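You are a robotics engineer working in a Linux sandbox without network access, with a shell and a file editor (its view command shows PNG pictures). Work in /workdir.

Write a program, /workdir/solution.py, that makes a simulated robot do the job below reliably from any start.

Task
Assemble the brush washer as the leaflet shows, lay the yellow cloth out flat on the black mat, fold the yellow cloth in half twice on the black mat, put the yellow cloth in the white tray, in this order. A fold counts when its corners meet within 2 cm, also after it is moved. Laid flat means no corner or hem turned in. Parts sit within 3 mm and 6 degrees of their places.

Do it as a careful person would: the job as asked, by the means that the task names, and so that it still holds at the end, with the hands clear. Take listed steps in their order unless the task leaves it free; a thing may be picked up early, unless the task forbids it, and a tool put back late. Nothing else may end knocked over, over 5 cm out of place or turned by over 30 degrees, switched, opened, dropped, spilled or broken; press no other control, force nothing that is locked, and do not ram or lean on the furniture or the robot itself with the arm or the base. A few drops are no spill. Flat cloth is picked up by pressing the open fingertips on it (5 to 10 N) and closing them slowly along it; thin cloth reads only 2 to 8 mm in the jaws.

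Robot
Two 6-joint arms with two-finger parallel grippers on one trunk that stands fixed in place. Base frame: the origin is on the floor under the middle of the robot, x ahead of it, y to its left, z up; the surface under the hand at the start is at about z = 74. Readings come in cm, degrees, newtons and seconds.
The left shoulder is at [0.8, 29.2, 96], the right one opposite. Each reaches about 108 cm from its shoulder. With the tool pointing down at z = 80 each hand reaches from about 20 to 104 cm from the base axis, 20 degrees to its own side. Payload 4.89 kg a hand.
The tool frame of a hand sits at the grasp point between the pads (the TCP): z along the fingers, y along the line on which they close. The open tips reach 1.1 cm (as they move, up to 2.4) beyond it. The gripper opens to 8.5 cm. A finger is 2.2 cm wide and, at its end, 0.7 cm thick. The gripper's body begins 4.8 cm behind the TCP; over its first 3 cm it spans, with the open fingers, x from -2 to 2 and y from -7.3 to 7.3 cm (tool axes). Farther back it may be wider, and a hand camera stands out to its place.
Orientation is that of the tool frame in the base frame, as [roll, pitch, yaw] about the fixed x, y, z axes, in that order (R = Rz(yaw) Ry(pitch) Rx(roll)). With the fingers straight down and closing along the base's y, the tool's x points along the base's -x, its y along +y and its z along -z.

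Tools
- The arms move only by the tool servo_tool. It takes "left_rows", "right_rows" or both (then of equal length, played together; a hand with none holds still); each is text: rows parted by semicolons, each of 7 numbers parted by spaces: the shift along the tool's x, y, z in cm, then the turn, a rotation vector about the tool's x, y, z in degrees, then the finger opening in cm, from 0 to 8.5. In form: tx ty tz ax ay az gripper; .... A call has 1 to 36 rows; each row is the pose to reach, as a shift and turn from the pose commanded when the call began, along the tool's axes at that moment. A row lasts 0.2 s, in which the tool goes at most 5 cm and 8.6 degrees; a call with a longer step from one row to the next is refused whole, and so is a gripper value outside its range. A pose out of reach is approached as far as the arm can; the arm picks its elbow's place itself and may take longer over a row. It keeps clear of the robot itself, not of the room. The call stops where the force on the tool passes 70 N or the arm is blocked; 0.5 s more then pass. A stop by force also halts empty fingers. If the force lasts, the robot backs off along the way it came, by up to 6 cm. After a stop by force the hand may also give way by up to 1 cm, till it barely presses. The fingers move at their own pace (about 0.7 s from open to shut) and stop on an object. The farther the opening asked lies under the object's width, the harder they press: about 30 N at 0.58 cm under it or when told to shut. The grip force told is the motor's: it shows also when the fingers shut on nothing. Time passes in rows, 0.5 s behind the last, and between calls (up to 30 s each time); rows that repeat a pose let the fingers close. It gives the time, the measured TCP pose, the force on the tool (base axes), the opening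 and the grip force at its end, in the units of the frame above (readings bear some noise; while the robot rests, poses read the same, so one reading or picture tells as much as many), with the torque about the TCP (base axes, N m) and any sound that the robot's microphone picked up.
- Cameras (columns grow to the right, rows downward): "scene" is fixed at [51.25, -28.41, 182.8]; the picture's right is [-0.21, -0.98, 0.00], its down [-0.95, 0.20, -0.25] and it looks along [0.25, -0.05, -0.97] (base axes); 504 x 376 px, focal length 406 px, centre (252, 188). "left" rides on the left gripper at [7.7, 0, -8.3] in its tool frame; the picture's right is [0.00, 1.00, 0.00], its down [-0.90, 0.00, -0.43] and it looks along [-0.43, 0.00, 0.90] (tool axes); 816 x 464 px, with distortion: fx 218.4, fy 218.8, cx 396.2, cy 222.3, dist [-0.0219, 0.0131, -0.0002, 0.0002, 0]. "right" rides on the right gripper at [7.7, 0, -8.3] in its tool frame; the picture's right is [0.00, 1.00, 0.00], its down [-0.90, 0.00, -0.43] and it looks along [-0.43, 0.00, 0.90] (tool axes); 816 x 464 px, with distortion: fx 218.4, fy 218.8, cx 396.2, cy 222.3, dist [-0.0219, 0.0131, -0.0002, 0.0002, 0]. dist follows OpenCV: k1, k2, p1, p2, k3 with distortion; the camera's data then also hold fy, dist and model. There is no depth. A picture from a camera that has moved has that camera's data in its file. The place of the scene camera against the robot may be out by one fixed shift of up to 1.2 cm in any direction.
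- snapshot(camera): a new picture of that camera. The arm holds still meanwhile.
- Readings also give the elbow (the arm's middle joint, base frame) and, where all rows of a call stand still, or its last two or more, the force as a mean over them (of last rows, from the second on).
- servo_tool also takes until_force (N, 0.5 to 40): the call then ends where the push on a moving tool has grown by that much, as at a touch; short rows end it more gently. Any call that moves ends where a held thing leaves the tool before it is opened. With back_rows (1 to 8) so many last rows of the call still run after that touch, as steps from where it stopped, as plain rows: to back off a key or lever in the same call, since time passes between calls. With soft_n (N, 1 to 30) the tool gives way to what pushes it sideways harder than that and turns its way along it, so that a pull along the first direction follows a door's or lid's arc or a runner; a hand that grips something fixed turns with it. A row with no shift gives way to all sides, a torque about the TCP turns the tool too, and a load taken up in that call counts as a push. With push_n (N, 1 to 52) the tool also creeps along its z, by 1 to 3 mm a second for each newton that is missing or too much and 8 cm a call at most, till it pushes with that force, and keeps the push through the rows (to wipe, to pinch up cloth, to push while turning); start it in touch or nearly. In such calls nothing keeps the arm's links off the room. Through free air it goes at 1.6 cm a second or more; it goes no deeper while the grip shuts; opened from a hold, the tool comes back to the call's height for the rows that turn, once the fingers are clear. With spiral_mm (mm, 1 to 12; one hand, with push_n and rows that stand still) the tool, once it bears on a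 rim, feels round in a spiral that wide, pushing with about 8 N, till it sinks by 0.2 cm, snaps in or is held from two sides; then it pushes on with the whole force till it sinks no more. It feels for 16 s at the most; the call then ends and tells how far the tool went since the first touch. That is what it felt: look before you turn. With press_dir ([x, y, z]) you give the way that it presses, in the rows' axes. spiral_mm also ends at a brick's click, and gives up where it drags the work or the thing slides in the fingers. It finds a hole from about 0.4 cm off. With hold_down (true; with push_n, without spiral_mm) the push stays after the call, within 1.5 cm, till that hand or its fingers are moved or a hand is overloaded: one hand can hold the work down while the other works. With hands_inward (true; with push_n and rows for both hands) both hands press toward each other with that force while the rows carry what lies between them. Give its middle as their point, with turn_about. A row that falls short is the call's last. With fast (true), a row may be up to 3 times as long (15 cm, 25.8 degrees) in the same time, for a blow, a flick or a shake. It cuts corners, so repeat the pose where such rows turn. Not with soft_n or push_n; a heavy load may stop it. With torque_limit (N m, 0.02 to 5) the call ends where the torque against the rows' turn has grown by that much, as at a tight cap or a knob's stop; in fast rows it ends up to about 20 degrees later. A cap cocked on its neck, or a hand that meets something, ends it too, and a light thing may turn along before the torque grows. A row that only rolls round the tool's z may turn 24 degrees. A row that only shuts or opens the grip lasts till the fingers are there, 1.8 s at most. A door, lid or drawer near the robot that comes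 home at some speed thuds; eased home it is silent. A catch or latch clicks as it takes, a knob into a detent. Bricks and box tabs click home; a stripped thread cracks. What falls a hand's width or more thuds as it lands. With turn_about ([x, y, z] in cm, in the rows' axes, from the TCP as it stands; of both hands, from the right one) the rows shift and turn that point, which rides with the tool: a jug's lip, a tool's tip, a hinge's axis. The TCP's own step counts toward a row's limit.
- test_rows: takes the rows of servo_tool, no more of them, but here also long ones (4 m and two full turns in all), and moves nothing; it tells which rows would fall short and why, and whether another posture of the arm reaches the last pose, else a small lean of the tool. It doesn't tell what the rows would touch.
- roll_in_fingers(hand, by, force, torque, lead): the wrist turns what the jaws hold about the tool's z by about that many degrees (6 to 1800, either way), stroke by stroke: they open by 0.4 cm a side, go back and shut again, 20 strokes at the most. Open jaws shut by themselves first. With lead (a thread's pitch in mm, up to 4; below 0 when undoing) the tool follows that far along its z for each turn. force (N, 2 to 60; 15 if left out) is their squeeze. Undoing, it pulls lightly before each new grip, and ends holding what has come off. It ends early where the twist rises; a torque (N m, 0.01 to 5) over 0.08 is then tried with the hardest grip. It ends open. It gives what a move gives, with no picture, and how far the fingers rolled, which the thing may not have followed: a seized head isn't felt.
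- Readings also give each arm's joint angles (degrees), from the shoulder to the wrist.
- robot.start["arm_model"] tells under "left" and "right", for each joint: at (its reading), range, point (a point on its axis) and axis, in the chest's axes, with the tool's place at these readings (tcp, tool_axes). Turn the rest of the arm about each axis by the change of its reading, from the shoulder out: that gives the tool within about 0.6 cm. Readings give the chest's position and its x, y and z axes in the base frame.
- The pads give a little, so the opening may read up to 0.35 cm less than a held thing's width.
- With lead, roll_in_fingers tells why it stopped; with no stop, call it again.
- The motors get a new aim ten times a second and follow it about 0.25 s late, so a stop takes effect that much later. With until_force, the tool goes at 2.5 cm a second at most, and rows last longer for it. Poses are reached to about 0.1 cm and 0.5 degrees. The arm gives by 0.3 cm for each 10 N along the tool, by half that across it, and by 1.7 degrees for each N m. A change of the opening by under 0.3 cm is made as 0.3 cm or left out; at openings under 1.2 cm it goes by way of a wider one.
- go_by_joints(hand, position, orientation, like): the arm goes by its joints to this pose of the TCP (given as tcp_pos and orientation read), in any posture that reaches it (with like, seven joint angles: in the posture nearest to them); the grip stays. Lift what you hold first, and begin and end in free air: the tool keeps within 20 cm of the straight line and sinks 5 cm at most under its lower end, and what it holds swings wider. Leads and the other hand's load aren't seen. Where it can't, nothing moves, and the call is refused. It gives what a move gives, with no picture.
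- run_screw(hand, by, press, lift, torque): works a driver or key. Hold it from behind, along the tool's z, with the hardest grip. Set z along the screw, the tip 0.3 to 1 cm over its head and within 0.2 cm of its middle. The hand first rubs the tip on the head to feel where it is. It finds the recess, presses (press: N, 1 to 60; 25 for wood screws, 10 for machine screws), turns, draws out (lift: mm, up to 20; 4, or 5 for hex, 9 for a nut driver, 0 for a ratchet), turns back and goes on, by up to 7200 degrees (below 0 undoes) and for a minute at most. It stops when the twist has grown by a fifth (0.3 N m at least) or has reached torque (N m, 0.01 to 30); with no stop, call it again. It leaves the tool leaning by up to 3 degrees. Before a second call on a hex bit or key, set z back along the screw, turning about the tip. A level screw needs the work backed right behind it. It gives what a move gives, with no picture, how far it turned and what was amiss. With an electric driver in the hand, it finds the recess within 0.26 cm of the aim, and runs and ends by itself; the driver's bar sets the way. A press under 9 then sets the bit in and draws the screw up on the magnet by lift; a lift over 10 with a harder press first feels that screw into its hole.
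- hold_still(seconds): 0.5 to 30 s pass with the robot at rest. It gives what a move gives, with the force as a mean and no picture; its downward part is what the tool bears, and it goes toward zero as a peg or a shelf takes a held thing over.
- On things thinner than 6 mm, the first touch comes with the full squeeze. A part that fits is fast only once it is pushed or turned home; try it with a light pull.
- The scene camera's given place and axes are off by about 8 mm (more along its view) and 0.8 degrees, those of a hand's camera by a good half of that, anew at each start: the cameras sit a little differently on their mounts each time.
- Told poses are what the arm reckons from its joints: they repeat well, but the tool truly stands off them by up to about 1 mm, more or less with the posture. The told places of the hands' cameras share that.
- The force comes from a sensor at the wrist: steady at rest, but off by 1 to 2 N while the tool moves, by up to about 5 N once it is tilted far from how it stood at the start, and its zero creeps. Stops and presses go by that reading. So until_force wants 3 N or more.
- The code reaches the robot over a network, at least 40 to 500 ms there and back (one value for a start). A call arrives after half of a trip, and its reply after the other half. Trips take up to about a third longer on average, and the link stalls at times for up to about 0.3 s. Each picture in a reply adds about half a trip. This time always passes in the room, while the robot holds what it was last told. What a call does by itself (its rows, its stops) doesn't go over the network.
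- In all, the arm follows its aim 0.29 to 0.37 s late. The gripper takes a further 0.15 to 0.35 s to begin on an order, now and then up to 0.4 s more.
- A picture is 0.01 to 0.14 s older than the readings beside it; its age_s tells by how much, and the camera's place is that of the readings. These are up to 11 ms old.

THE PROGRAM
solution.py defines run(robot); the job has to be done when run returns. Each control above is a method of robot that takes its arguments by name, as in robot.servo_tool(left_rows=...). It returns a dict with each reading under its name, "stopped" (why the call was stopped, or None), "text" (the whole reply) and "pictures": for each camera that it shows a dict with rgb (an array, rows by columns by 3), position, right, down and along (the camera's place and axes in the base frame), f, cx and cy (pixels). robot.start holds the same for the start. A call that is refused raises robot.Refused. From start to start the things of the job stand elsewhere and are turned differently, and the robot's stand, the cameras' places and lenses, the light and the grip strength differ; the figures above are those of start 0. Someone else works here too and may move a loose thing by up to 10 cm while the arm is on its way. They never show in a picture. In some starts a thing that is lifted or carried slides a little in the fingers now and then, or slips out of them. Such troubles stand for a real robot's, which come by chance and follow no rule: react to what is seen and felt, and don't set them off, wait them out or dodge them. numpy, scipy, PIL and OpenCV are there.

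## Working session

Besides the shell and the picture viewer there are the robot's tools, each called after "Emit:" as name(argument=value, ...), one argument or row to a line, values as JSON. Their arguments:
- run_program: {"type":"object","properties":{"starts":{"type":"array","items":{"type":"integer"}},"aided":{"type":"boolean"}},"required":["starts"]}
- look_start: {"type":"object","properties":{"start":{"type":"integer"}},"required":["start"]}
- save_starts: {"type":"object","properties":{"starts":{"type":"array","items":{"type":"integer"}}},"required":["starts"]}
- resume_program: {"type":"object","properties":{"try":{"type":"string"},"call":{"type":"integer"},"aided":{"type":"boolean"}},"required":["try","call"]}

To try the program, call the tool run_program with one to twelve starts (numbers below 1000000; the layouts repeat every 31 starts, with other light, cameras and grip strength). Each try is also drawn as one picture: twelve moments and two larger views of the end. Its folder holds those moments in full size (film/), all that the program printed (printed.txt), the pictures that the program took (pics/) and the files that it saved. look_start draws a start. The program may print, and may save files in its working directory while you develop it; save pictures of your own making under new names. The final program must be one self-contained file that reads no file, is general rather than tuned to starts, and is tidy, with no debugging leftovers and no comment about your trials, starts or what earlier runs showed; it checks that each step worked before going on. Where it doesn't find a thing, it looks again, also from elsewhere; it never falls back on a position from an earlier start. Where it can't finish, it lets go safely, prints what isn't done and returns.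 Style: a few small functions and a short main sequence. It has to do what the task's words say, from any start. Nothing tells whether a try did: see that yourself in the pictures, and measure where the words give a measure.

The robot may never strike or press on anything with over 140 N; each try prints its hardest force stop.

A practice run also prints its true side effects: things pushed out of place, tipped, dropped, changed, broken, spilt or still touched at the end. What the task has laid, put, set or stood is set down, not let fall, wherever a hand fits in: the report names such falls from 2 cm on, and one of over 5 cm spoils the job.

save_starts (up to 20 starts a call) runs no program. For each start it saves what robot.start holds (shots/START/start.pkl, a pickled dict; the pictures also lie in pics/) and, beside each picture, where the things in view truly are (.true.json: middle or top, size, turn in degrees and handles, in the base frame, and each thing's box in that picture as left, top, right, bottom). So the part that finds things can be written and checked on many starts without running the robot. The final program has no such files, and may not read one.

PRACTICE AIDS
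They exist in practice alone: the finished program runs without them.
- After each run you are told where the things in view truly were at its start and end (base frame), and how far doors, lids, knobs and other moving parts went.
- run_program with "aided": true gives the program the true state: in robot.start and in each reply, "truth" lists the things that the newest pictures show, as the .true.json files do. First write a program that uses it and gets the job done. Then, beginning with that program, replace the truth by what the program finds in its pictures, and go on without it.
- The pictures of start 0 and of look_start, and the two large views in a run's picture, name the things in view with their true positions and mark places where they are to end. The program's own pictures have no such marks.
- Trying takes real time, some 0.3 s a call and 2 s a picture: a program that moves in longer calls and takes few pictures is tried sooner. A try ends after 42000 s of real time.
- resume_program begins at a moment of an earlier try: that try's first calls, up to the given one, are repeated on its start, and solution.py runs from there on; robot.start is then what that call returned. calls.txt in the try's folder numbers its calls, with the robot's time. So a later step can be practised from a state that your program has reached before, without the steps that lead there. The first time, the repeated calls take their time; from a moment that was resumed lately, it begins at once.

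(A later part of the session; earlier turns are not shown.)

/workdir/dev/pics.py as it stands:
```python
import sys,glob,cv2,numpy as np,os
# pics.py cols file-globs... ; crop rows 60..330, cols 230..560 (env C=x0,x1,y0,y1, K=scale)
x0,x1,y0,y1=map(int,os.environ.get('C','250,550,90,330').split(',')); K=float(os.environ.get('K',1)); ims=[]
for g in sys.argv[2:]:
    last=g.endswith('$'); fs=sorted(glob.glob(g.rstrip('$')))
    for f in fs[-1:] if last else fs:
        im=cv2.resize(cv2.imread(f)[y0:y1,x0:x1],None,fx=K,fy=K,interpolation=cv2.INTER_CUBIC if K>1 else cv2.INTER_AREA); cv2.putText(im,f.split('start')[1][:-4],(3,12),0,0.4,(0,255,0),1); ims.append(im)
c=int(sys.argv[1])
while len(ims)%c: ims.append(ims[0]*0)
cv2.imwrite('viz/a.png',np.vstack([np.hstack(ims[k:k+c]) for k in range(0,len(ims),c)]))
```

```bash
cd /workdir; ls /workdir/runs/030_start8 | grep -v "jpg\|pkl"; sed -n '288,300p' runs/030_start8/calls.txt | cut -c1-330; C=200,620,40,330 K=1.1 python3 dev/pics.py 3 runs/030_start8/11[6-9]*.jpg runs/030_start8/12[4-5]*.jpg
```

```text
calls.txt
film
film.png
log.txt
pics
printed.txt
solution.py
288 761.4 s snapshot
289 762.5 s servo_tool
290 765.5 s servo_tool
291 768.5 s servo_tool
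292 776.5 s servo_tool
293 779.6 s servo_tool
294 780.6 s servo_tool
295 781.9 s servo_tool
296 782.8 s servo_tool
297 783.8 s servo_tool
298 784.8 s servo_tool
299 786.2 s servo_tool
300 787.6 s servo_tool
```

View /workdir/viz/a.png

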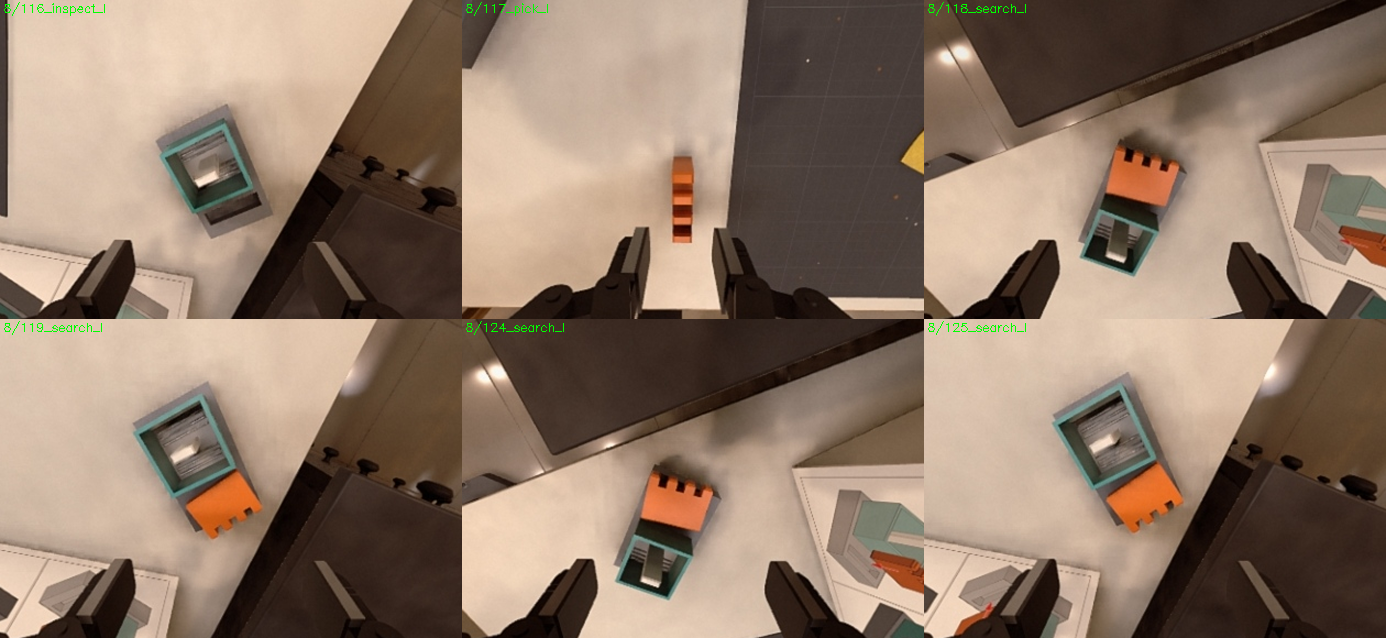

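```bash
cd /workdir; cat dev/cl.sh; cat dev/trC.py; for s in 0 1 8 9 19 21 23 30; do echo "== $s"; sed -n '/FIT/,$p' runs/030_start$s/log.txt | tail -n 9 | cut -c1-200; done
```

```text
#!/bin/bash
# cloth part of the log, compact
r=$1; shift; for s in "$@"; do echo "== $s"; sed '1,/FIT/d' runs/${r}_start$s/log.txt | grep -v 'find_tray\|laid\|STOP.*left the tool\|put_down\|FAILED\|tap moved' | sed -E 's/look open//; s/SPREAD/S/; s/ true \[[^]]*\]//; s/pinch_once/P/; s/ \([-0-9.]+:[-0-9.]+\)//g; s/PAIRS.*//; s/sides //; s/share //; s/^#[0-9]+ t[0-9]+ (P|iron|pat|spread|fetch)/~\1/; s/ t[0-9]+//; s/  +/ /g; s/\[ /[/g; s/ \]/]/g' | cut -c1-135 | tr '\n' '|' | sed -E 's/\|([^~])/\n\1/g'; echo; done
def CC(): return np.array(SPY.truth['yellow cloth']['own_corners'])
def near_c(rig, h, r=6.5):
    p = rig.pose(h); t = p.rotation.inv().apply(CC() - p.tip); return ' '.join('c%d%s' % (i, (t[i]*[1, 1, -1]).round(1)) for i in np.argsort(np.linalg.norm(t, axis=1)) if np.linalg.norm(t[i]) < r)
def snap(rig, hands, tag):
    old, SPY.tag = SPY.tag, tag
    for h in hands: rig.look(h)
    SPY.tag = old
LOADS = {}
_load_on = load_on
def load_on(rig, grip, unloaded):
    r = _load_on(rig, grip, unloaded); LOADS.setdefault(grip.hand, []).append('%.2f:%.1f' % (grip.rise, r))
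    return r
def _pinched(r, rig, grips):
    snap(rig, grips, 'up'); s = ' | '.join('%s w%.2f %s (%s)' % (h[0], rig.width(h), '' if isinstance(g, Ridge) else near_c(rig, h), LOADS[h][-1]) for h, g in grips.items()); LOADS.clear(); return s
trace(None, 'pinch_once', _pinched, 'pinch')
trace(Cloth, 'fetch', lambda *a: '')
trace(Cloth, 'spread', lambda r, c, g: 'peel' if g[LEFT].layers > 1 else '')
trace(Cloth, 'put_down', lambda *a: '')
def cstate():
    t = SPY.truth['yellow cloth']; C = CC(); D = np.linalg.norm(C[:, None] - C, axis=2); s = 'z %s' % (C[:, 2]-74.2).round(1)
    if D.max() < 15: s += ' SPREAD %.1f xy %.1f x%s y%s' % (D.max(), np.linalg.norm((C[:, None] - C)[..., :2], axis=2).max(), (C - C.mean(0))[:, 0].round(1), (C - C.mean(0))[:, 1].round(1))
    elif t['lies_open'] < 0.62 and np.sort(D, 1)[:, 1].max() < 7: s += ' PAIRS ' + ' '.join('%d-%d%s %.1f' % (i, j, (C[i] - C[j]).round(1), D[i, j]) for i in np.argsort(-C[:, 1]) for j in range(4) if i != j and D[i, j] < 7 and (C[i, 2], i) > (C[j, 2], j))
    return s
def _look(r, c, *a):
    t = SPY.truth['yellow cloth']; C = CC(); s = 'open %.2f share %.2f' % (t['lies_open'], r.share)
    if r.share > 0.85:
        i = np.linalg.norm(C[None]-r.corners[:, None], axis=2).argmin(1)
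        return s + ' sides %s miss %s true %s z %s %s' % (r.sides.round(1), r.missing.round(1), np.array([(r.corners[k]-C[i[k]])@unit(r.outward[k]) for k in range(4)]).round(1), (C[i, 2]-74.2).round(1), i)
    st = cstate(); return s + (' sides %s ' % r.sides.round(1) if 'P' in st else ' ') + st
trace(Cloth, 'look', _look)
trace(Cloth, 'find_tray', lambda r, c: err((TRAY, r[0], spin(r[1]))))
trace(None, 'iron', lambda *a: '', 'iron')
trace(None, 'pat', lambda *a: '', 'pat')
_tap = tap
def tap(rig, *a):
    C0 = CC(); _tap(rig, *a); snap(rig, [RIGHT], 'tapped'); print('#%d tap moved x%s y%s tipz %.2f' % (SPY.n, (CC() - C0)[:, 0].round(1), (CC() - C0)[:, 1].round(1), rig.pose(RIGHT).tip[2] - MAT_Z))
_let_go = let_go
def let_go(rig, outward, widest, *a, **k):
    loud = np.ptp(CC(), axis=0).max() < 31 and all(rig.width(h) > 0.09 for h in outward) and not k
    if loud: snap(rig, outward, 'laid'); before = cstate()
    _let_go(rig, outward, widest, *a, **k)
    if loud and 'SPREAD' in before: print('   laid', before)
_fold = Cloth.fold
def fold(c, *a):
    if c.span() < 18: snap(c.rig, [LEFT], 'ridge'); print('#%d ridge w%.2f slack %.1f' % (SPY.n, c.rig.width(LEFT), CLOTH - np.ptp(CC()[:, 1])))
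    return _fold(c, *a)
Cloth.fold = fold
trace(Cloth, 'second_fold', None, 'f2')
== 0
#237 tap moved x[1.  1.7 1.7 1.1] y[ 0.1  0.3  0.  -0.2] tipz 0.17
#239 t546 look open 0.26 share 0.26 sides [15.  15.  14.9 14.7] z [0.1 2.3 1.7 0.3] SPREAD 2.4 xy 1.0 x[-0.2  0.7 -0.2 -0.1] y[ 0.4  0.1  0.1 -0.5]
#242 t555 pat 
#244 t558 look open 0.26 share 0.26 sides [15.  15.  14.9 14.7] z [0.1 1.7 0.9 0.1] SPREAD 1.9 xy 0.9 x[-0.   0.6 -0.2 -0.3] y[ 0.1  0.1  0.  -0.2]
#250 t569 find_tray tray[ 0.16 -0.41  0.  ] 0.4 t0
#257 t586 pinch_once r w0.68  (0.35:-0.2)
   laid z [0.3 2.1 1.2 0.5] SPREAD 2.1 xy 1.2 x[ 0.   0.2 -0.  -0.2] y[ 0.2 -0.9  0.4  0.2]
#264 t603 look open 0.26 share 0.25 sides [14.6 14.1 14.7 14.8] z [0.3 2.1 1.2 0.5] SPREAD 2.1 xy 1.2 x[ 0.   0.2 -0.  -0.2] y[ 0.2 -0.9  0.4  0.2]
#267 t611 pat 
== 1
#239 tap moved x[0.3 0.5 0.7 0.4] y[0.1 0.  0.  0.2] tipz 0.07
#241 t630 look open 0.26 share 0.26 sides [15.2 14.9 14.7 15. ] z [0.3 2.7 0.6 0.1] SPREAD 2.6 xy 0.5 x[ 0.2  0.1 -0.2 -0.2] y[ 0.2 -0.1  0.1 -0.1]
#244 t640 pat 
#246 t643 look open 0.26 share 0.26 sides [15.1 14.8 14.8 14.9] z [0.3 2.2 0.5 0.1] SPREAD 2.2 xy 0.7 x[ 0.4  0.2 -0.3 -0.3] y[ 0.1 -0.1  0.  -0.1]
#252 t657 find_tray tray[ 0.02 -0.4   0.  ] 0.0 t0
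#261 t680 pinch_once r w0.57  (0.49:0.2)
   laid z [0.4 2.4 1.2 0.4] SPREAD 2.2 xy 0.9 x[ 0.3 -0.1 -0.1 -0.1] y[ 0.1 -0.6  0.2  0.3]
#269 t700 look open 0.25 share 0.25 sides [14.7 14.  15.1 15.1] z [0.5 2.4 1.2 0.5] SPREAD 2.1 xy 0.9 x[ 0.3 -0.1 -0.1 -0.1] y[ 0.1 -0.6  0.3  0.3]
#272 t710 pat 
== 8
#436 tap moved x[0.4 0.5 0.8 0.6] y[-0.1  0.   0.   0.3] tipz 0.14
#438 t1087 look open 0.26 share 0.26 sides [15.1 14.7 14.8 15. ] z [0.1 2.7 0.4 0.1] SPREAD 2.6 xy 0.5 x[ 0.1  0.2 -0.1 -0.1] y[ 0.3 -0.2  0.  -0.2]
#441 t1096 pat 
#443 t1100 look open 0.26 share 0.26 sides [15.  14.8 14.8 14.8] z [0.1 1.9 0.4 0.1] SPREAD 1.9 xy 0.7 x[ 0.3  0.3 -0.3 -0.3] y[ 0.2 -0.1 -0.1 -0.2]
#449 t1111 find_tray tray[0.   0.05 0.  ] -0.1 t0
#458 t1132 pinch_once r w0.60  (0.54:-0.2)
   laid z [0.3 2.1 1.2 0.6] SPREAD 2.1 xy 1.1 x[ 0.6 -0.3 -0.3  0.2] y[ 0.  -0.6  0.2  0.3]
#466 t1150 look open 0.26 share 0.25 sides [14.5 14.  15.4 15.1] z [0.3 2.1 1.2 0.6] SPREAD 2.1 xy 1.1 x[ 0.6 -0.3 -0.3  0.1] y[ 0.1 -0.6  0.2  0.4]
#469 t1159 pat 
== 9
#293 tap moved x[0.3 0.9 0.5 1.3] y[0.  0.  0.2 0.1] tipz 0.12
#295 t673 look open 0.26 share 0.26 sides [15.1 14.9 14.8 14.8] z [0.1 3.  2.2 0.2] SPREAD 3.1 xy 1.6 x[-0.4  0.5 -0.6  0.6] y[ 0.6 -0.2  0.2 -0.5]
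#298 t682 pat 
#300 t685 look open 0.26 share 0.26 sides [15.1 14.8 14.8 14.9] z [0.1 1.7 1.4 0.3] SPREAD 2.4 xy 2.1 x[-0.4  0.6 -0.9  0.6] y[ 0.7 -0.3  0.6 -1. ]
#306 t696 find_tray tray[ 0.31 -0.33  0.  ] -0.4 t0
#314 t715 pinch_once r w0.59  (0.46:0.3)
   laid z [0.3 1.9 1.6 0.4] SPREAD 2.6 xy 2.1 x[ 0.8 -0.5  0.1 -0.6] y[ 0.6 -0.9  0.9 -0.5]
#322 t733 look open 0.25 share 0.24 sides [13.8 13.3 15.5 14.9] z [0.3 1.9 1.6 0.4] SPREAD 2.6 xy 2.1 x[ 0.8 -0.5  0.1 -0.6] y[ 0.7 -0.9  0.9 -0.6]
#325 t742 pat 
== 19
#193 tap moved x[0.4 0.9 1.  0.6] y[-0.1  0.2  0.  -0.3] tipz 0.11
#195 t400 look open 0.26 share 0.26 sides [15.6 14.8 14.8 14.8] z [0.1 2.3 1.8 0.2] SPREAD 2.5 xy 1.4 x[-0.3  0.5  0.  -0.2] y[ 0.3  0.4  0.2 -0.8]
#198 t408 pat 
#200 t412 look open 0.27 share 0.26 sides [15.6 14.8 14.7 14.7] z [0.1 1.4 0.8 0.2] SPREAD 1.8 xy 1.3 x[-0.1  0.4  0.  -0.4] y[-0.   0.5  0.2 -0.6]
#206 t423 find_tray tray[-0.06  0.02  0.  ] 0.4 t0
#213 t439 pinch_once r w0.60  (0.35:0.5)
   laid z [0.3 1.9 1.2 0.6] SPREAD 1.8 xy 0.7 x[ 0.2 -0.   0.1 -0.2] y[ 0.2 -0.5  0.   0.2]
#220 t456 look open 0.24 share 0.24 sides [13.8 13.7 15.3 15. ] z [0.3 1.9 1.2 0.5] SPREAD 1.7 xy 0.8 x[ 0.2  0.1  0.1 -0.2] y[ 0.2 -0.5  0.   0.2]
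#223 t465 pat 
== 21
#233 tap moved x[0.1 0.8 1.  0. ] y[ 0.1  0.2 -0.3  0.1] tipz 0.08
#235 t553 look open 0.26 share 0.26 sides [15.  14.9 14.9 14.8] z [0.1 2.2 1.2 0.1] SPREAD 2.4 xy 1.3 x[ 0.3  0.2 -0.5 -0.2] y[ 0.7 -0.4 -0.3  0. ]
#238 t563 pat 
#240 t566 look open 0.26 share 0.26 sides [14.9 14.9 14.9 14.7] z [0.1 1.6 0.9 0.1] SPREAD 1.7 xy 1.2 x[ 0.5  0.2 -0.3 -0.3] y[ 0.5 -0.2 -0.4  0. ]
#246 t580 find_tray tray[ 0.04 -0.36  0.  ] 0.0 t0
#253 t600 pinch_once r w0.53  (0.35:0.5)
   laid z [0.3 2.  1.3 0.5] SPREAD 2.0 xy 1.1 x[ 0.6 -0.3 -0.5  0.1] y[ 0.  -0.6  0.3  0.3]
#261 t619 look open 0.26 share 0.25 sides [14.5 13.9 15.5 15.5] z [0.3 2.  1.3 0.5] SPREAD 2.0 xy 1.1 x[ 0.6 -0.2 -0.5  0.1] y[ 0.  -0.6  0.2  0.4]
#264 t629 pat 
== 23
#585 tap moved x[ 0.1  0.5  0.7 -0.2] y[0.  0.2 0.  0.3] tipz 0.16
#587 t1535 look open 0.26 share 0.26 sides [15.5 15.  14.6 14.2] z [0.3 1.6 0.9 0.1] SPREAD 1.8 xy 1.3 x[ 0.6 -0.1 -0.3 -0.2] y[ 0.7 -0.3 -0.3 -0.1]
#590 t1544 pat 
#592 t1547 look open 0.26 share 0.26 sides [15.4 15.  14.6 14.1] z [0.3 1.6 0.9 0.1] SPREAD 1.8 xy 1.3 x[ 0.6 -0.1 -0.3 -0.2] y[ 0.7 -0.3 -0.3 -0.1]
#598 t1559 find_tray tray[ 0.11 -0.51  0.  ] 0.0 t0
#605 t1576 pinch_once r w0.61  (0.35:0.4)
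   laid z [0.4 1.9 1.3 0.3] SPREAD 2.1 xy 1.6 x[ 1.  -0.4 -0.6  0.1] y[ 0.  -0.4  0.1  0.2]
#613 t1594 look open 0.26 share 0.25 sides [13.7 13.6 15.7 16.1] z [0.5 2.  1.3 0.3] SPREAD 2.1 xy 1.6 x[ 1.  -0.4 -0.6  0.1] y[ 0.  -0.4  0.1  0.2]
#616 t1603 pat 
== 30
#244 tap moved x[0.6 0.8 1.  0.7] y[ 0.   0.2 -0.1 -0.3] tipz 0.13
#246 t531 look open 0.26 share 0.26 sides [14.8 14.9 14.9 14.8] z [0.1 2.3 2.1 0.3] SPREAD 2.3 xy 1.0 x[-0.2  0.4 -0.1 -0.1] y[ 0.4  0.3 -0.1 -0.6]
#249 t540 pat 
#251 t543 look open 0.26 share 0.26 sides [14.7 15.  15.  14.7] z [0.1 2.1 2.  0.2] SPREAD 2.2 xy 1.1 x[-0.2  0.4 -0.2 -0.1] y[ 0.4  0.4 -0.  -0.6]
#257 t554 find_tray tray[0.1  0.05 0.  ] 0.4 t0
#266 t574 pinch_once r w0.63  (0.53:-0.5)
   laid z [0.3 2.4 2.2 0.6] SPREAD 2.4 xy 1.2 x[ 0.6  0.1 -0.2 -0.4] y[ 0.4 -0.7  0.3  0.1]
#274 t593 look open 0.26 share 0.25 sides [14.6 14.  14.9 15.2] z [0.3 2.4 2.2 0.6] SPREAD 2.4 xy 1.2 x[ 0.6  0.1 -0.2 -0.4] y[ 0.4 -0.7  0.3  0.1]
#277 t602 pat 
```

```bash
cd /workdir; C=250,560,120,330 K=1.55 python3 dev/pics.py 3 runs/030_start{0,1,8,9,19,21,23,30}/*tapped*.jpg; cp viz/a.png viz/b.png; ls runs/030_start21/film; tail -5 runs/030_start21/printed.txt; ls runs/030_start21/pics | tail -4
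```

```text
00_0s.png
01_28s.png
02_70s.png
03_96s.png
04_126s.png
05_159s.png
06_213s.png
07_266s.png
08_331s.png
09_412s.png
10_535s.png
11_632s.png
302_right.json
302_right.png
306_right.json
306_right.png
```

View /workdir/viz/b.png

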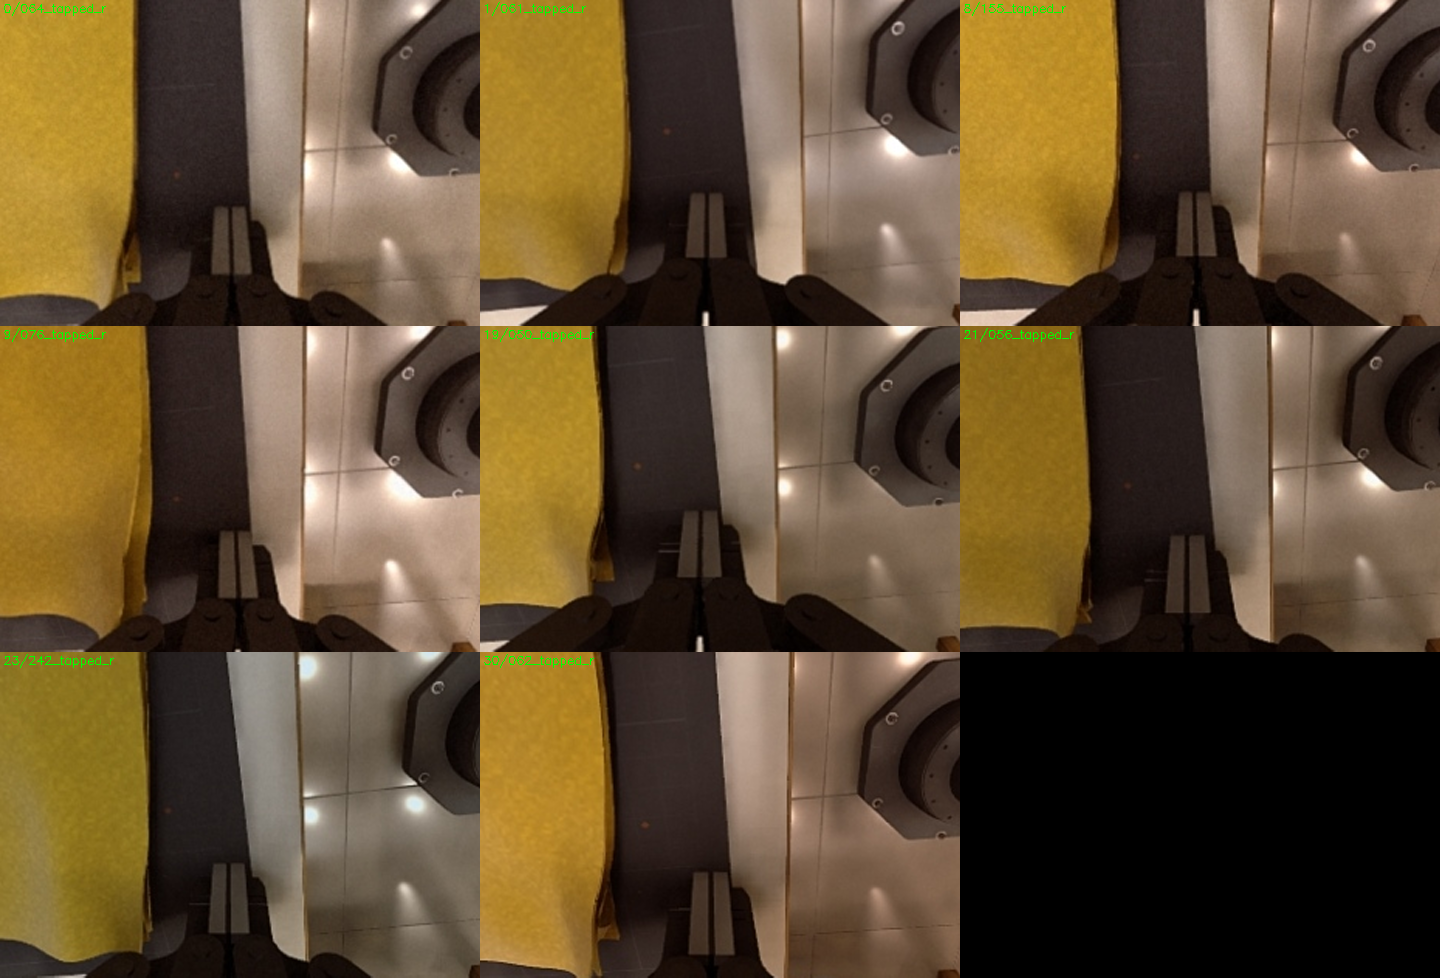

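```bash
cd /workdir; for s in 0 1 8 9 19 21 23 30 7 25; do echo "== $s"; sed -n '/FIT/,$p' runs/030_start$s/log.txt | grep "look\|laid" | sed -E 's/^#[0-9]+ t[0-9]+ look//' | awk '{a[NR]=$0} /PAIRS/&&!p{p=NR} END{for(i=p-1;i<=NR&&i<p+6;i++)print a[i]}' | sed -E 's/ miss.*true \[[^]]*\]//; s/open [0-9.]+ share [0-9.]+ sides \[[^]]*\]//' | cut -c1-130; done
```

```text
== 0
  z [0.1 1.2 1.  0.2] [0 1 2 3]
  z [1.5 1.3 0.1 0.9] PAIRS 0-3[-0.7  0.7  0.6] 1.2 1-2[-0.2  0.9  1.2] 1.5
   laid z [0.1 2.5 1.5 0.2] SPREAD 2.5 xy 0.9 x[ 0.1  0.4 -0.5  0.1] y[ 0.4 -0.1  0.2 -0.3]
  z [0.1 2.5 1.5 0.2] SPREAD 2.5 xy 0.9 x[ 0.1  0.3 -0.6  0.1] y[ 0.3 -0.2  0.1 -0.3]
  z [0.1 2.3 1.7 0.3] SPREAD 2.4 xy 1.0 x[-0.2  0.7 -0.2 -0.1] y[ 0.4  0.1  0.1 -0.5]
  z [0.1 1.7 0.9 0.1] SPREAD 1.9 xy 0.9 x[-0.   0.6 -0.2 -0.3] y[ 0.1  0.1  0.  -0.2]
   laid z [0.3 2.1 1.2 0.5] SPREAD 2.1 xy 1.2 x[ 0.   0.2 -0.  -0.2] y[ 0.2 -0.9  0.4  0.2]
== 1
  z [0.1 1.  1.1 0.2] [0 1 2 3]
  z [1.3 1.6 0.1 0.9] PAIRS 0-3[-0.7  0.5  0.4] 0.9 1-2[-0.2  0.4  1.5] 1.6
   laid z [0.3 2.2 0.9 0.1] SPREAD 2.1 xy 0.8 x[ 0.4  0.1 -0.4 -0.1] y[ 0.2  0.   0.1 -0.3]
  z [0.3 2.2 0.9 0.1] SPREAD 2.1 xy 0.8 x[ 0.4  0.1 -0.4 -0.1] y[ 0.2 -0.   0.2 -0.2]
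  z [0.3 2.7 0.6 0.1] SPREAD 2.6 xy 0.5 x[ 0.2  0.1 -0.2 -0.2] y[ 0.2 -0.1  0.1 -0.1]
  z [0.3 2.2 0.5 0.1] SPREAD 2.2 xy 0.7 x[ 0.4  0.2 -0.3 -0.3] y[ 0.1 -0.1  0.  -0.1]
   laid z [0.4 2.4 1.2 0.4] SPREAD 2.2 xy 0.9 x[ 0.3 -0.1 -0.1 -0.1] y[ 0.1 -0.6  0.2  0.3]
== 8
  z [0.1 1.1 1.2 0.2] [0 1 2 3]
  z [1.5 1.6 0.1 0.9] PAIRS 0-3[-0.9  0.7  0.6] 1.3 1-2[-0.2  0.7  1.5] 1.7
   laid z [0.1 2.3 1.  0.1] SPREAD 2.3 xy 0.9 x[ 0.2  0.2 -0.4 -0.2] y[ 0.4 -0.1  0.1 -0.4]
  z [0.1 2.4 1.  0.1] SPREAD 2.4 xy 1.0 x[ 0.2  0.2 -0.4 -0.2] y[ 0.5 -0.1  0.1 -0.4]
  z [0.1 2.7 0.4 0.1] SPREAD 2.6 xy 0.5 x[ 0.1  0.2 -0.1 -0.1] y[ 0.3 -0.2  0.  -0.2]
  z [0.1 1.9 0.4 0.1] SPREAD 1.9 xy 0.7 x[ 0.3  0.3 -0.3 -0.3] y[ 0.2 -0.1 -0.1 -0.2]
   laid z [0.3 2.1 1.2 0.6] SPREAD 2.1 xy 1.1 x[ 0.6 -0.3 -0.3  0.2] y[ 0.  -0.6  0.2  0.3]
== 9
  z [-0.1  0.9  0.1  0.1] [0 1 2 3]
  z [1.7 1.2 1.  1. ] PAIRS 0-3[-0.8  1.6  0.7] 1.9 1-2[-0.1  0.7  0.2] 0.7
  z [1.6 1.2 1.  0.9] PAIRS 0-3[-0.7  1.6  0.7] 1.9 1-2[0.  0.7 0.2] 0.7
   laid z [0.1 2.5 2.4 0.2] SPREAD 2.5 xy 1.3 x[ 0.   0.3 -0.4  0.1] y[ 0.7 -0.1  0.1 -0.6]
  z [0.1 2.5 2.4 0.2] SPREAD 2.5 xy 1.2 x[ 0.   0.3 -0.4  0.1] y[ 0.7 -0.2  0.  -0.6]
  z [0.1 3.  2.2 0.2] SPREAD 3.1 xy 1.6 x[-0.4  0.5 -0.6  0.6] y[ 0.6 -0.2  0.2 -0.5]
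  z [0.1 1.7 1.4 0.3] SPREAD 2.4 xy 2.1 x[-0.4  0.6 -0.9  0.6] y[ 0.7 -0.3  0.6 -1. ]
== 19
  z [0.8 1.  0.8 0.2] [0 1 2 3]
  z [1.5 1.1 0.1 0.9] PAIRS 0-3[-1.1  0.4  0.6] 1.3 1-2[-0.1  0.2  1. ] 1.0
   laid z [0.1 2.4 1.4 0.2] SPREAD 2.3 xy 0.8 x[ 0.   0.3 -0.3 -0.1] y[ 0.2  0.2  0.2 -0.6]
  z [0.1 2.4 1.4 0.2] SPREAD 2.3 xy 0.9 x[ 0.   0.3 -0.3 -0.1] y[ 0.3  0.1  0.1 -0.6]
  z [0.1 2.3 1.8 0.2] SPREAD 2.5 xy 1.4 x[-0.3  0.5  0.  -0.2] y[ 0.3  0.4  0.2 -0.8]
  z [0.1 1.4 0.8 0.2] SPREAD 1.8 xy 1.3 x[-0.1  0.4  0.  -0.4] y[-0.   0.5  0.2 -0.6]
   laid z [0.3 1.9 1.2 0.6] SPREAD 1.8 xy 0.7 x[ 0.2 -0.   0.1 -0.2] y[ 0.2 -0.5  0.   0.2]
== 21
  z [0.1 1.2 1.2 0.4] [0 1 2 3]
  z [1.4 1.5 0.1 0.9] PAIRS 0-3[-0.9  0.5  0.5] 1.1 1-2[0.1 1.  1.4] 1.7
  z [1.3 1.4 0.1 0.9] PAIRS 0-3[-0.8  0.6  0.4] 1.1 1-2[0.3 1.  1.3] 1.7
   laid z [0.1 2.2 1.2 0.1] SPREAD 2.6 xy 1.8 x[ 0.8 -0.1 -0.9  0.3] y[ 0.6 -0.6  0.  -0.1]
  z [0.1 2.3 1.2 0.1] SPREAD 2.6 xy 1.8 x[ 0.7 -0.1 -1.   0.3] y[ 0.6 -0.6  0.  -0.1]
  z [0.1 2.2 1.2 0.1] SPREAD 2.4 xy 1.3 x[ 0.3  0.2 -0.5 -0.2] y[ 0.7 -0.4 -0.3  0. ]
  z [0.1 1.6 0.9 0.1] SPREAD 1.7 xy 1.2 x[ 0.5  0.2 -0.3 -0.3] y[ 0.5 -0.2 -0.4  0. ]
== 23
  z [0.1 1.2 0.1 0.2] [0 1 2 3]
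  z [0.7 1.1 0.1 0.9] PAIRS 3-0[ 1.7 -0.4  0.2] 1.8 1-2[0.  0.2 1. ] 1.0
   laid z [0.2 2.1 1.3 0.1] SPREAD 2.5 xy 1.8 x[ 0.8 -0.3 -0.7  0.3] y[ 0.8 -0.4 -0.2 -0.3]
  z [0.2 2.1 1.3 0.1] SPREAD 2.5 xy 1.8 x[ 0.8 -0.3 -0.7  0.3] y[ 0.8 -0.4 -0.2 -0.3]
  z [0.3 1.6 0.9 0.1] SPREAD 1.8 xy 1.3 x[ 0.6 -0.1 -0.3 -0.2] y[ 0.7 -0.3 -0.3 -0.1]
  z [0.3 1.6 0.9 0.1] SPREAD 1.8 xy 1.3 x[ 0.6 -0.1 -0.3 -0.2] y[ 0.7 -0.3 -0.3 -0.1]
   laid z [0.4 1.9 1.3 0.3] SPREAD 2.1 xy 1.6 x[ 1.  -0.4 -0.6  0.1] y[ 0.  -0.4  0.1  0.2]
== 30
  z [0.5 1.  0.4 0.1] [0 1 2 3]
  z [1.8 1.2 0.6 1. ] PAIRS 0-3[-0.4  0.8  0.8] 1.2 1-2[-0.3  0.7  0.6] 1.0
   laid z [0.1 2.4 2.  0.2] SPREAD 2.3 xy 0.7 x[ 0.   0.3 -0.4  0. ] y[ 0.3  0.1 -0.1 -0.4]
  z [0.1 2.5 2.  0.2] SPREAD 2.5 xy 0.7 x[-0.   0.4 -0.3 -0. ] y[ 0.3  0.1 -0.1 -0.4]
  z [0.1 2.3 2.1 0.3] SPREAD 2.3 xy 1.0 x[-0.2  0.4 -0.1 -0.1] y[ 0.4  0.3 -0.1 -0.6]
  z [0.1 2.1 2.  0.2] SPREAD 2.2 xy 1.1 x[-0.2  0.4 -0.2 -0.1] y[ 0.4  0.4 -0.  -0.6]
   laid z [0.3 2.4 2.2 0.6] SPREAD 2.4 xy 1.2 x[ 0.6  0.1 -0.2 -0.4] y[ 0.4 -0.7  0.3  0.1]
== 7
  z [0.1 1.1 0.6 0.3] [0 1 2 3]
  z [1.4 1.2 0.1 0.9] PAIRS 0-3[-0.6  0.7  0.5] 1.0 1-2[-0.2  0.9  1.1] 1.4
  z [1.4 1.2 0.1 0.9] PAIRS 0-3[-0.5  0.7  0.5] 1.0 1-2[-0.1  0.9  1.1] 1.4
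  z [1.4 1.2 0.1 0.9] PAIRS 0-3[-0.6  0.7  0.5] 1.0 1-2[0.  1.  1.1] 1.5
  z [1.1 0.1 0.9 2.8] [3 2 1 0]
  z [0.9 0.1 0.9 1.5] [3 2 1 0]
  z [0.2 0.4 0.5 1. ] PAIRS 3-0[-0.3 -0.6  0.8] 1.0 2-1[-0.3 -0.5  0.1] 0.6
== 25
  z [0.1 0.9 1.5 0.8] [3 0 1 2]
  z [0.9 0.1 0.5 0.5] PAIRS 3-2[ 0.4 -0.3  0. ] 0.5 0-1[-0.2  0.3  0.8] 0.9
   laid z [2.2 0.8 0.7 0.7] SPREAD 1.7 xy 1.1 x[-0.1 -0.4 -0.3  0.7] y[-0.2  0.2 -0.2  0. ]
  z [2.2 0.8 0.7 0.7] SPREAD 1.7 xy 1.1 x[-0.  -0.4 -0.2  0.7] y[-0.2  0.2 -0.1  0. ]
  z [2.6 0.8 0.7 0.7] SPREAD 2.0 xy 0.7 x[-0.1 -0.1  0.1  0.2] y[-0.4  0.3 -0.   0.1]
```

```bash
cd /workdir; for f in runs/030_start*/log.txt runs/029_start*/log.txt; do echo "== $f"; grep "look.*true\|iron\|spread\|PAIRS" $f | grep -v STOP | sed -E 's/^#[0-9]+ t[0-9]+ //; s/look open [0-9.]+ share [0-9.]+ sides \[[^]]*\]//; s/ true \[[^]]*\]//; s/PAIRS.*/P/; s/\[0 1 2 3\]//; s/  +/ /g' | tr '\n' '|' | cut -c1-330; echo; done | grep -v "^$" | paste - - | sed 's/== runs.//; s/.log.txt//'
```

```text
030_start0	spread | miss [0.2 0.5 0.1 1.3] z [0.1 1.2 1. 1.1] |iron | miss [0.2 0.5 0.1 0.8] z [0.1 1.2 1. 0.2] | z [1.5 1.3 0.1 0.9] P|
030_start1	spread | miss [0.4 0.2 0.7 1.5] z [0.1 1. 1.2 1. ] |iron |iron | miss [0.2 0.3 0.5 0.9] z [0.1 1. 1.1 0.2] | z [1.3 1.6 0.1 0.9] P|
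030_start19	spread | miss [0.2 0.5 0.4 1. ] z [0.7 1. 0.8 1.2] |iron | miss [0.2 0.5 0.4 0.6] z [0.8 1. 0.8 0.2] | z [1.5 1.1 0.1 0.9] P|
030_start21	spread | miss [0.3 0.4 0.6 1.9] z [0.1 1.2 1.6 1.3] |iron |iron | miss [ 0.4 0.4 -0.4 1. ] z [0.1 1.2 1.2 0.4] | z [1.4 1.5 0.1 0.9] P| z [1.3 1.4 0.1 0.9] P|
030_start22	spread | miss [0.1 0.6 1.6 1.7] z [0.7 1. 2.6 1.1] |iron |iron |iron | miss [ 0.1 0.4 -1. 0.9] z [0.7 1. 0.8 0.2] | z [1.5 1.2 0.7 1. ] P|spread peel| miss [0.2 0.1 1.9 3.6] z [0.6 0.6 3.6 1.7] |iron |iron | miss [ 0.1 -0.1 0.1 1.1] z [0.6 0.6 0.3 0.5] |
030_start23	spread | miss [0. 0.1 0.4 1.6] z [0.1 1.2 0.1 1.1] |iron | miss [0.1 0.2 0.3 0.9] z [0.1 1.2 0.1 0.2] | z [0.7 1.1 0.1 0.9] P|
030_start25	spread | miss [ 0.4 0.2 -1.5 2.1] z [0.2 0.9 2.2 1.1] |iron | miss [ 0.5 0.2 -1.6 1.1] z [0.2 0.9 2.1 0.2] |spread | miss [ 0.2 0.1 2.2 -0.1] z [1. 0.4 0.1 2.1] [1 2 3 0]|iron | miss [ 0.2 0.2 2.3 -0.2] z [0.9 0.4 0.1 2. ] [1 2 3 0]|iron | miss [ 0.4 0.2 2.5 -0.2] z [1. 0.4 0.1 1.2] [1 2 3 0]|spread | miss [ 0.2 1.7 -1.8 0.7] z 
030_start30	spread | miss [-0.1 0.4 0.7 1.2] z [0.5 1. 0.9 0.8] |iron |iron | miss [-0.1 0.3 0.1 0.8] z [0.5 1. 0.4 0.1] | z [1.8 1.2 0.6 1. ] P|
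030_start5	spread | miss [0.2 0.4 0.9 2.7] z [0.1 1. 0.5 1.2] |iron |iron | miss [0.2 0.2 0.7 1. ] z [0.1 1. 0.1 1.9] |spread | miss [ 0.4 0.2 1.2 -0.4] z [1. 0.2 1.4 1.7] [1 2 3 0]|iron | miss [ 0.4 0.3 1.7 -0.5] z [1. 0.1 0.3 1.5] [1 2 3 0]|iron | miss [ 0.4 0.3 1.7 -0.5] z [1. 0.1 0.3 1.5] [1 2 3 0]|spread | miss [ 0.2 1.1 -0.1 0.1] z [
030_start7	spread | miss [0.4 0.3 0.1 1.7] z [0.1 1.1 0.6 1.2] |iron | miss [ 0.3 0.5 -0. 0.9] z [0.1 1.1 0.6 0.3] | z [1.4 1.2 0.1 0.9] P| z [1.4 1.2 0.1 0.9] P| z [1.4 1.2 0.1 0.9] P|spread peel| miss [1. 0.5 3.6 1.2] z [1.1 0.1 0.9 2.8] [3 2 1 0]|iron |iron |iron | miss [ 0.3 0.3 0.9 -0.2] z [0.9 0.1 0.9 1.5] [3 2 1 0]| z [0.2 0.4 0.5 1
030_start8	spread | miss [0.2 0.4 0.5 1.8] z [0.1 1.1 1.2 1. ] |iron | miss [0.2 0.4 0.6 1. ] z [0.1 1.1 1.2 0.2] |iron | miss [0.2 0.3 0.1 1. ] z [0.1 1.1 1.2 0.2] | z [1.5 1.6 0.1 0.9] P|
030_start9	spread FAILED stopped in row 33 (left hand): the held thing left the tool; the commanded pose is now the measured one|spread | miss [0. 0.5 0.8 0.7] z [0.1 0.9 0.1 0.1] |iron |iron | miss [0.1 0.5 0.4 0.4] z [-0.1 0.9 0.1 0.1] | z [1.7 1.2 1. 1. ] P| z [1.6 1.2 1. 0.9] P|
029_start10	spread | miss [0.2 0.4 1.3 1.3] z [0.1 0.4 1.1 1.4] |iron |iron | miss [0.1 0.4 0.1 0.6] z [0.1 0.4 1.7 0.2] | z [1.3 0.7 0.1 0.9] P|
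029_start13	spread | miss [-0. 0.4 0.2 1.5] z [0.1 1.1 0.4 1. ] |iron | miss [0.2 0.3 0.2 0.8] z [0.1 1.1 0.4 0.2] | z [1.5 1.2 0.1 0.9] P|
029_start14	spread | miss [0.4 0.2 0.8 1.8] z [0.1 1.1 1.3 1.1] |iron |iron | miss [0.3 0.2 0.4 1. ] z [0.1 1.1 0.4 0.2] | z [0.3 1.1 0.9 0.9] P|
029_start2	spread | miss [0.2 0.3 0.3 1.6] z [0.1 0.2 0.3 1. ] |iron | miss [0.2 0.3 0.3 1. ] z [0.1 0.2 0.3 0.2] | z [0.7 0.4 0.3 0.9] P|
029_start20	spread | miss [-0.2 0.3 0.6 1.8] z [4. 0.7 1.4 1. ] |iron |iron | miss [-0.1 0.2 0.3 1. ] z [3.8 0.7 1.3 0.1] | z [2.7 1.1 0.1 2.3] P|
029_start21	spread | miss [0.2 0.3 1. 1.8] z [0.1 1.2 1.5 1.3] |iron |iron | miss [0.3 0.3 0.2 0.9] z [0.1 1.2 1.3 0.3] | z [1.4 1.4 0.1 0.9] P|spread |
029_start24	spread | miss [ 0.2 0.4 -0. 1.7] z [0.1 0.8 1.3 1. ] |iron | miss [0.3 0.3 0.1 0.8] z [0.1 0.9 1.3 0.2] | z [1.4 1. 0.1 0.9] P|
029_start25	spread |spread | miss [0.1 0.2 1.6 0.2] z [1. 0.2 0.4 1.8] [1 2 3 0]|iron | miss [0.1 0.1 1.9 0.1] z [0.9 0.2 0.1 1.3] [1 2 3 0]| miss [0.1 0.2 2.4 0.1] z [0.9 0.2 0.1 1.3] [1 2 3 0]|iron | miss [0.1 0.2 2.1 0.2] z [0.9 0.2 0.1 1.3] [1 2 3 0]| miss [0.2 0.1 2.6 0.1] z [0.9 0.2 0.1 1.3] [1 2 3 0]|iron | miss [ 0.2 -0.3 2.1 0.3] z
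029_start3	spread | miss [0.2 0.6 0.2 0.2] z [0.1 1.1 1.2 0.1] |iron | miss [ 0.3 -0. 0.2 0.3] z [0.1 1.1 1. 0.1] | z [0.2 1.3 0.1 0.2] P|
029_start30	spread |spread | miss [ 0.9 0.2 -0.7 0.1] z [1.2 0.1 1.9 1.2] [1 2 3 0]|spread | miss [0.2 1.6 0.1 0. ] z [0.2 1. 0.6 0.9] [2 3 0 1]|iron | miss [ 0.3 1.1 -0. 0.1] z [0.2 0.2 0.6 0.9] [2 3 0 1]| z [0.1 0.1 1. 0.4] P|
029_start4	spread | miss [0.3 0.3 0.9 2. ] z [0.1 1. 1.6 1. ] |iron |iron | miss [0.4 0.3 0.2 0.9] z [0.1 1. 1.2 0.3] | z [1. 1.3 0.1 0.9] P|
029_start6	spread | miss [0.2 0.3 0.3 1.6] z [0.1 0.9 2. 1.1] |iron | miss [0.2 0.3 0.3 0.9] z [0.1 1. 2. 0.2] | z [1.4 0.9 0.1 0.9] P|
```

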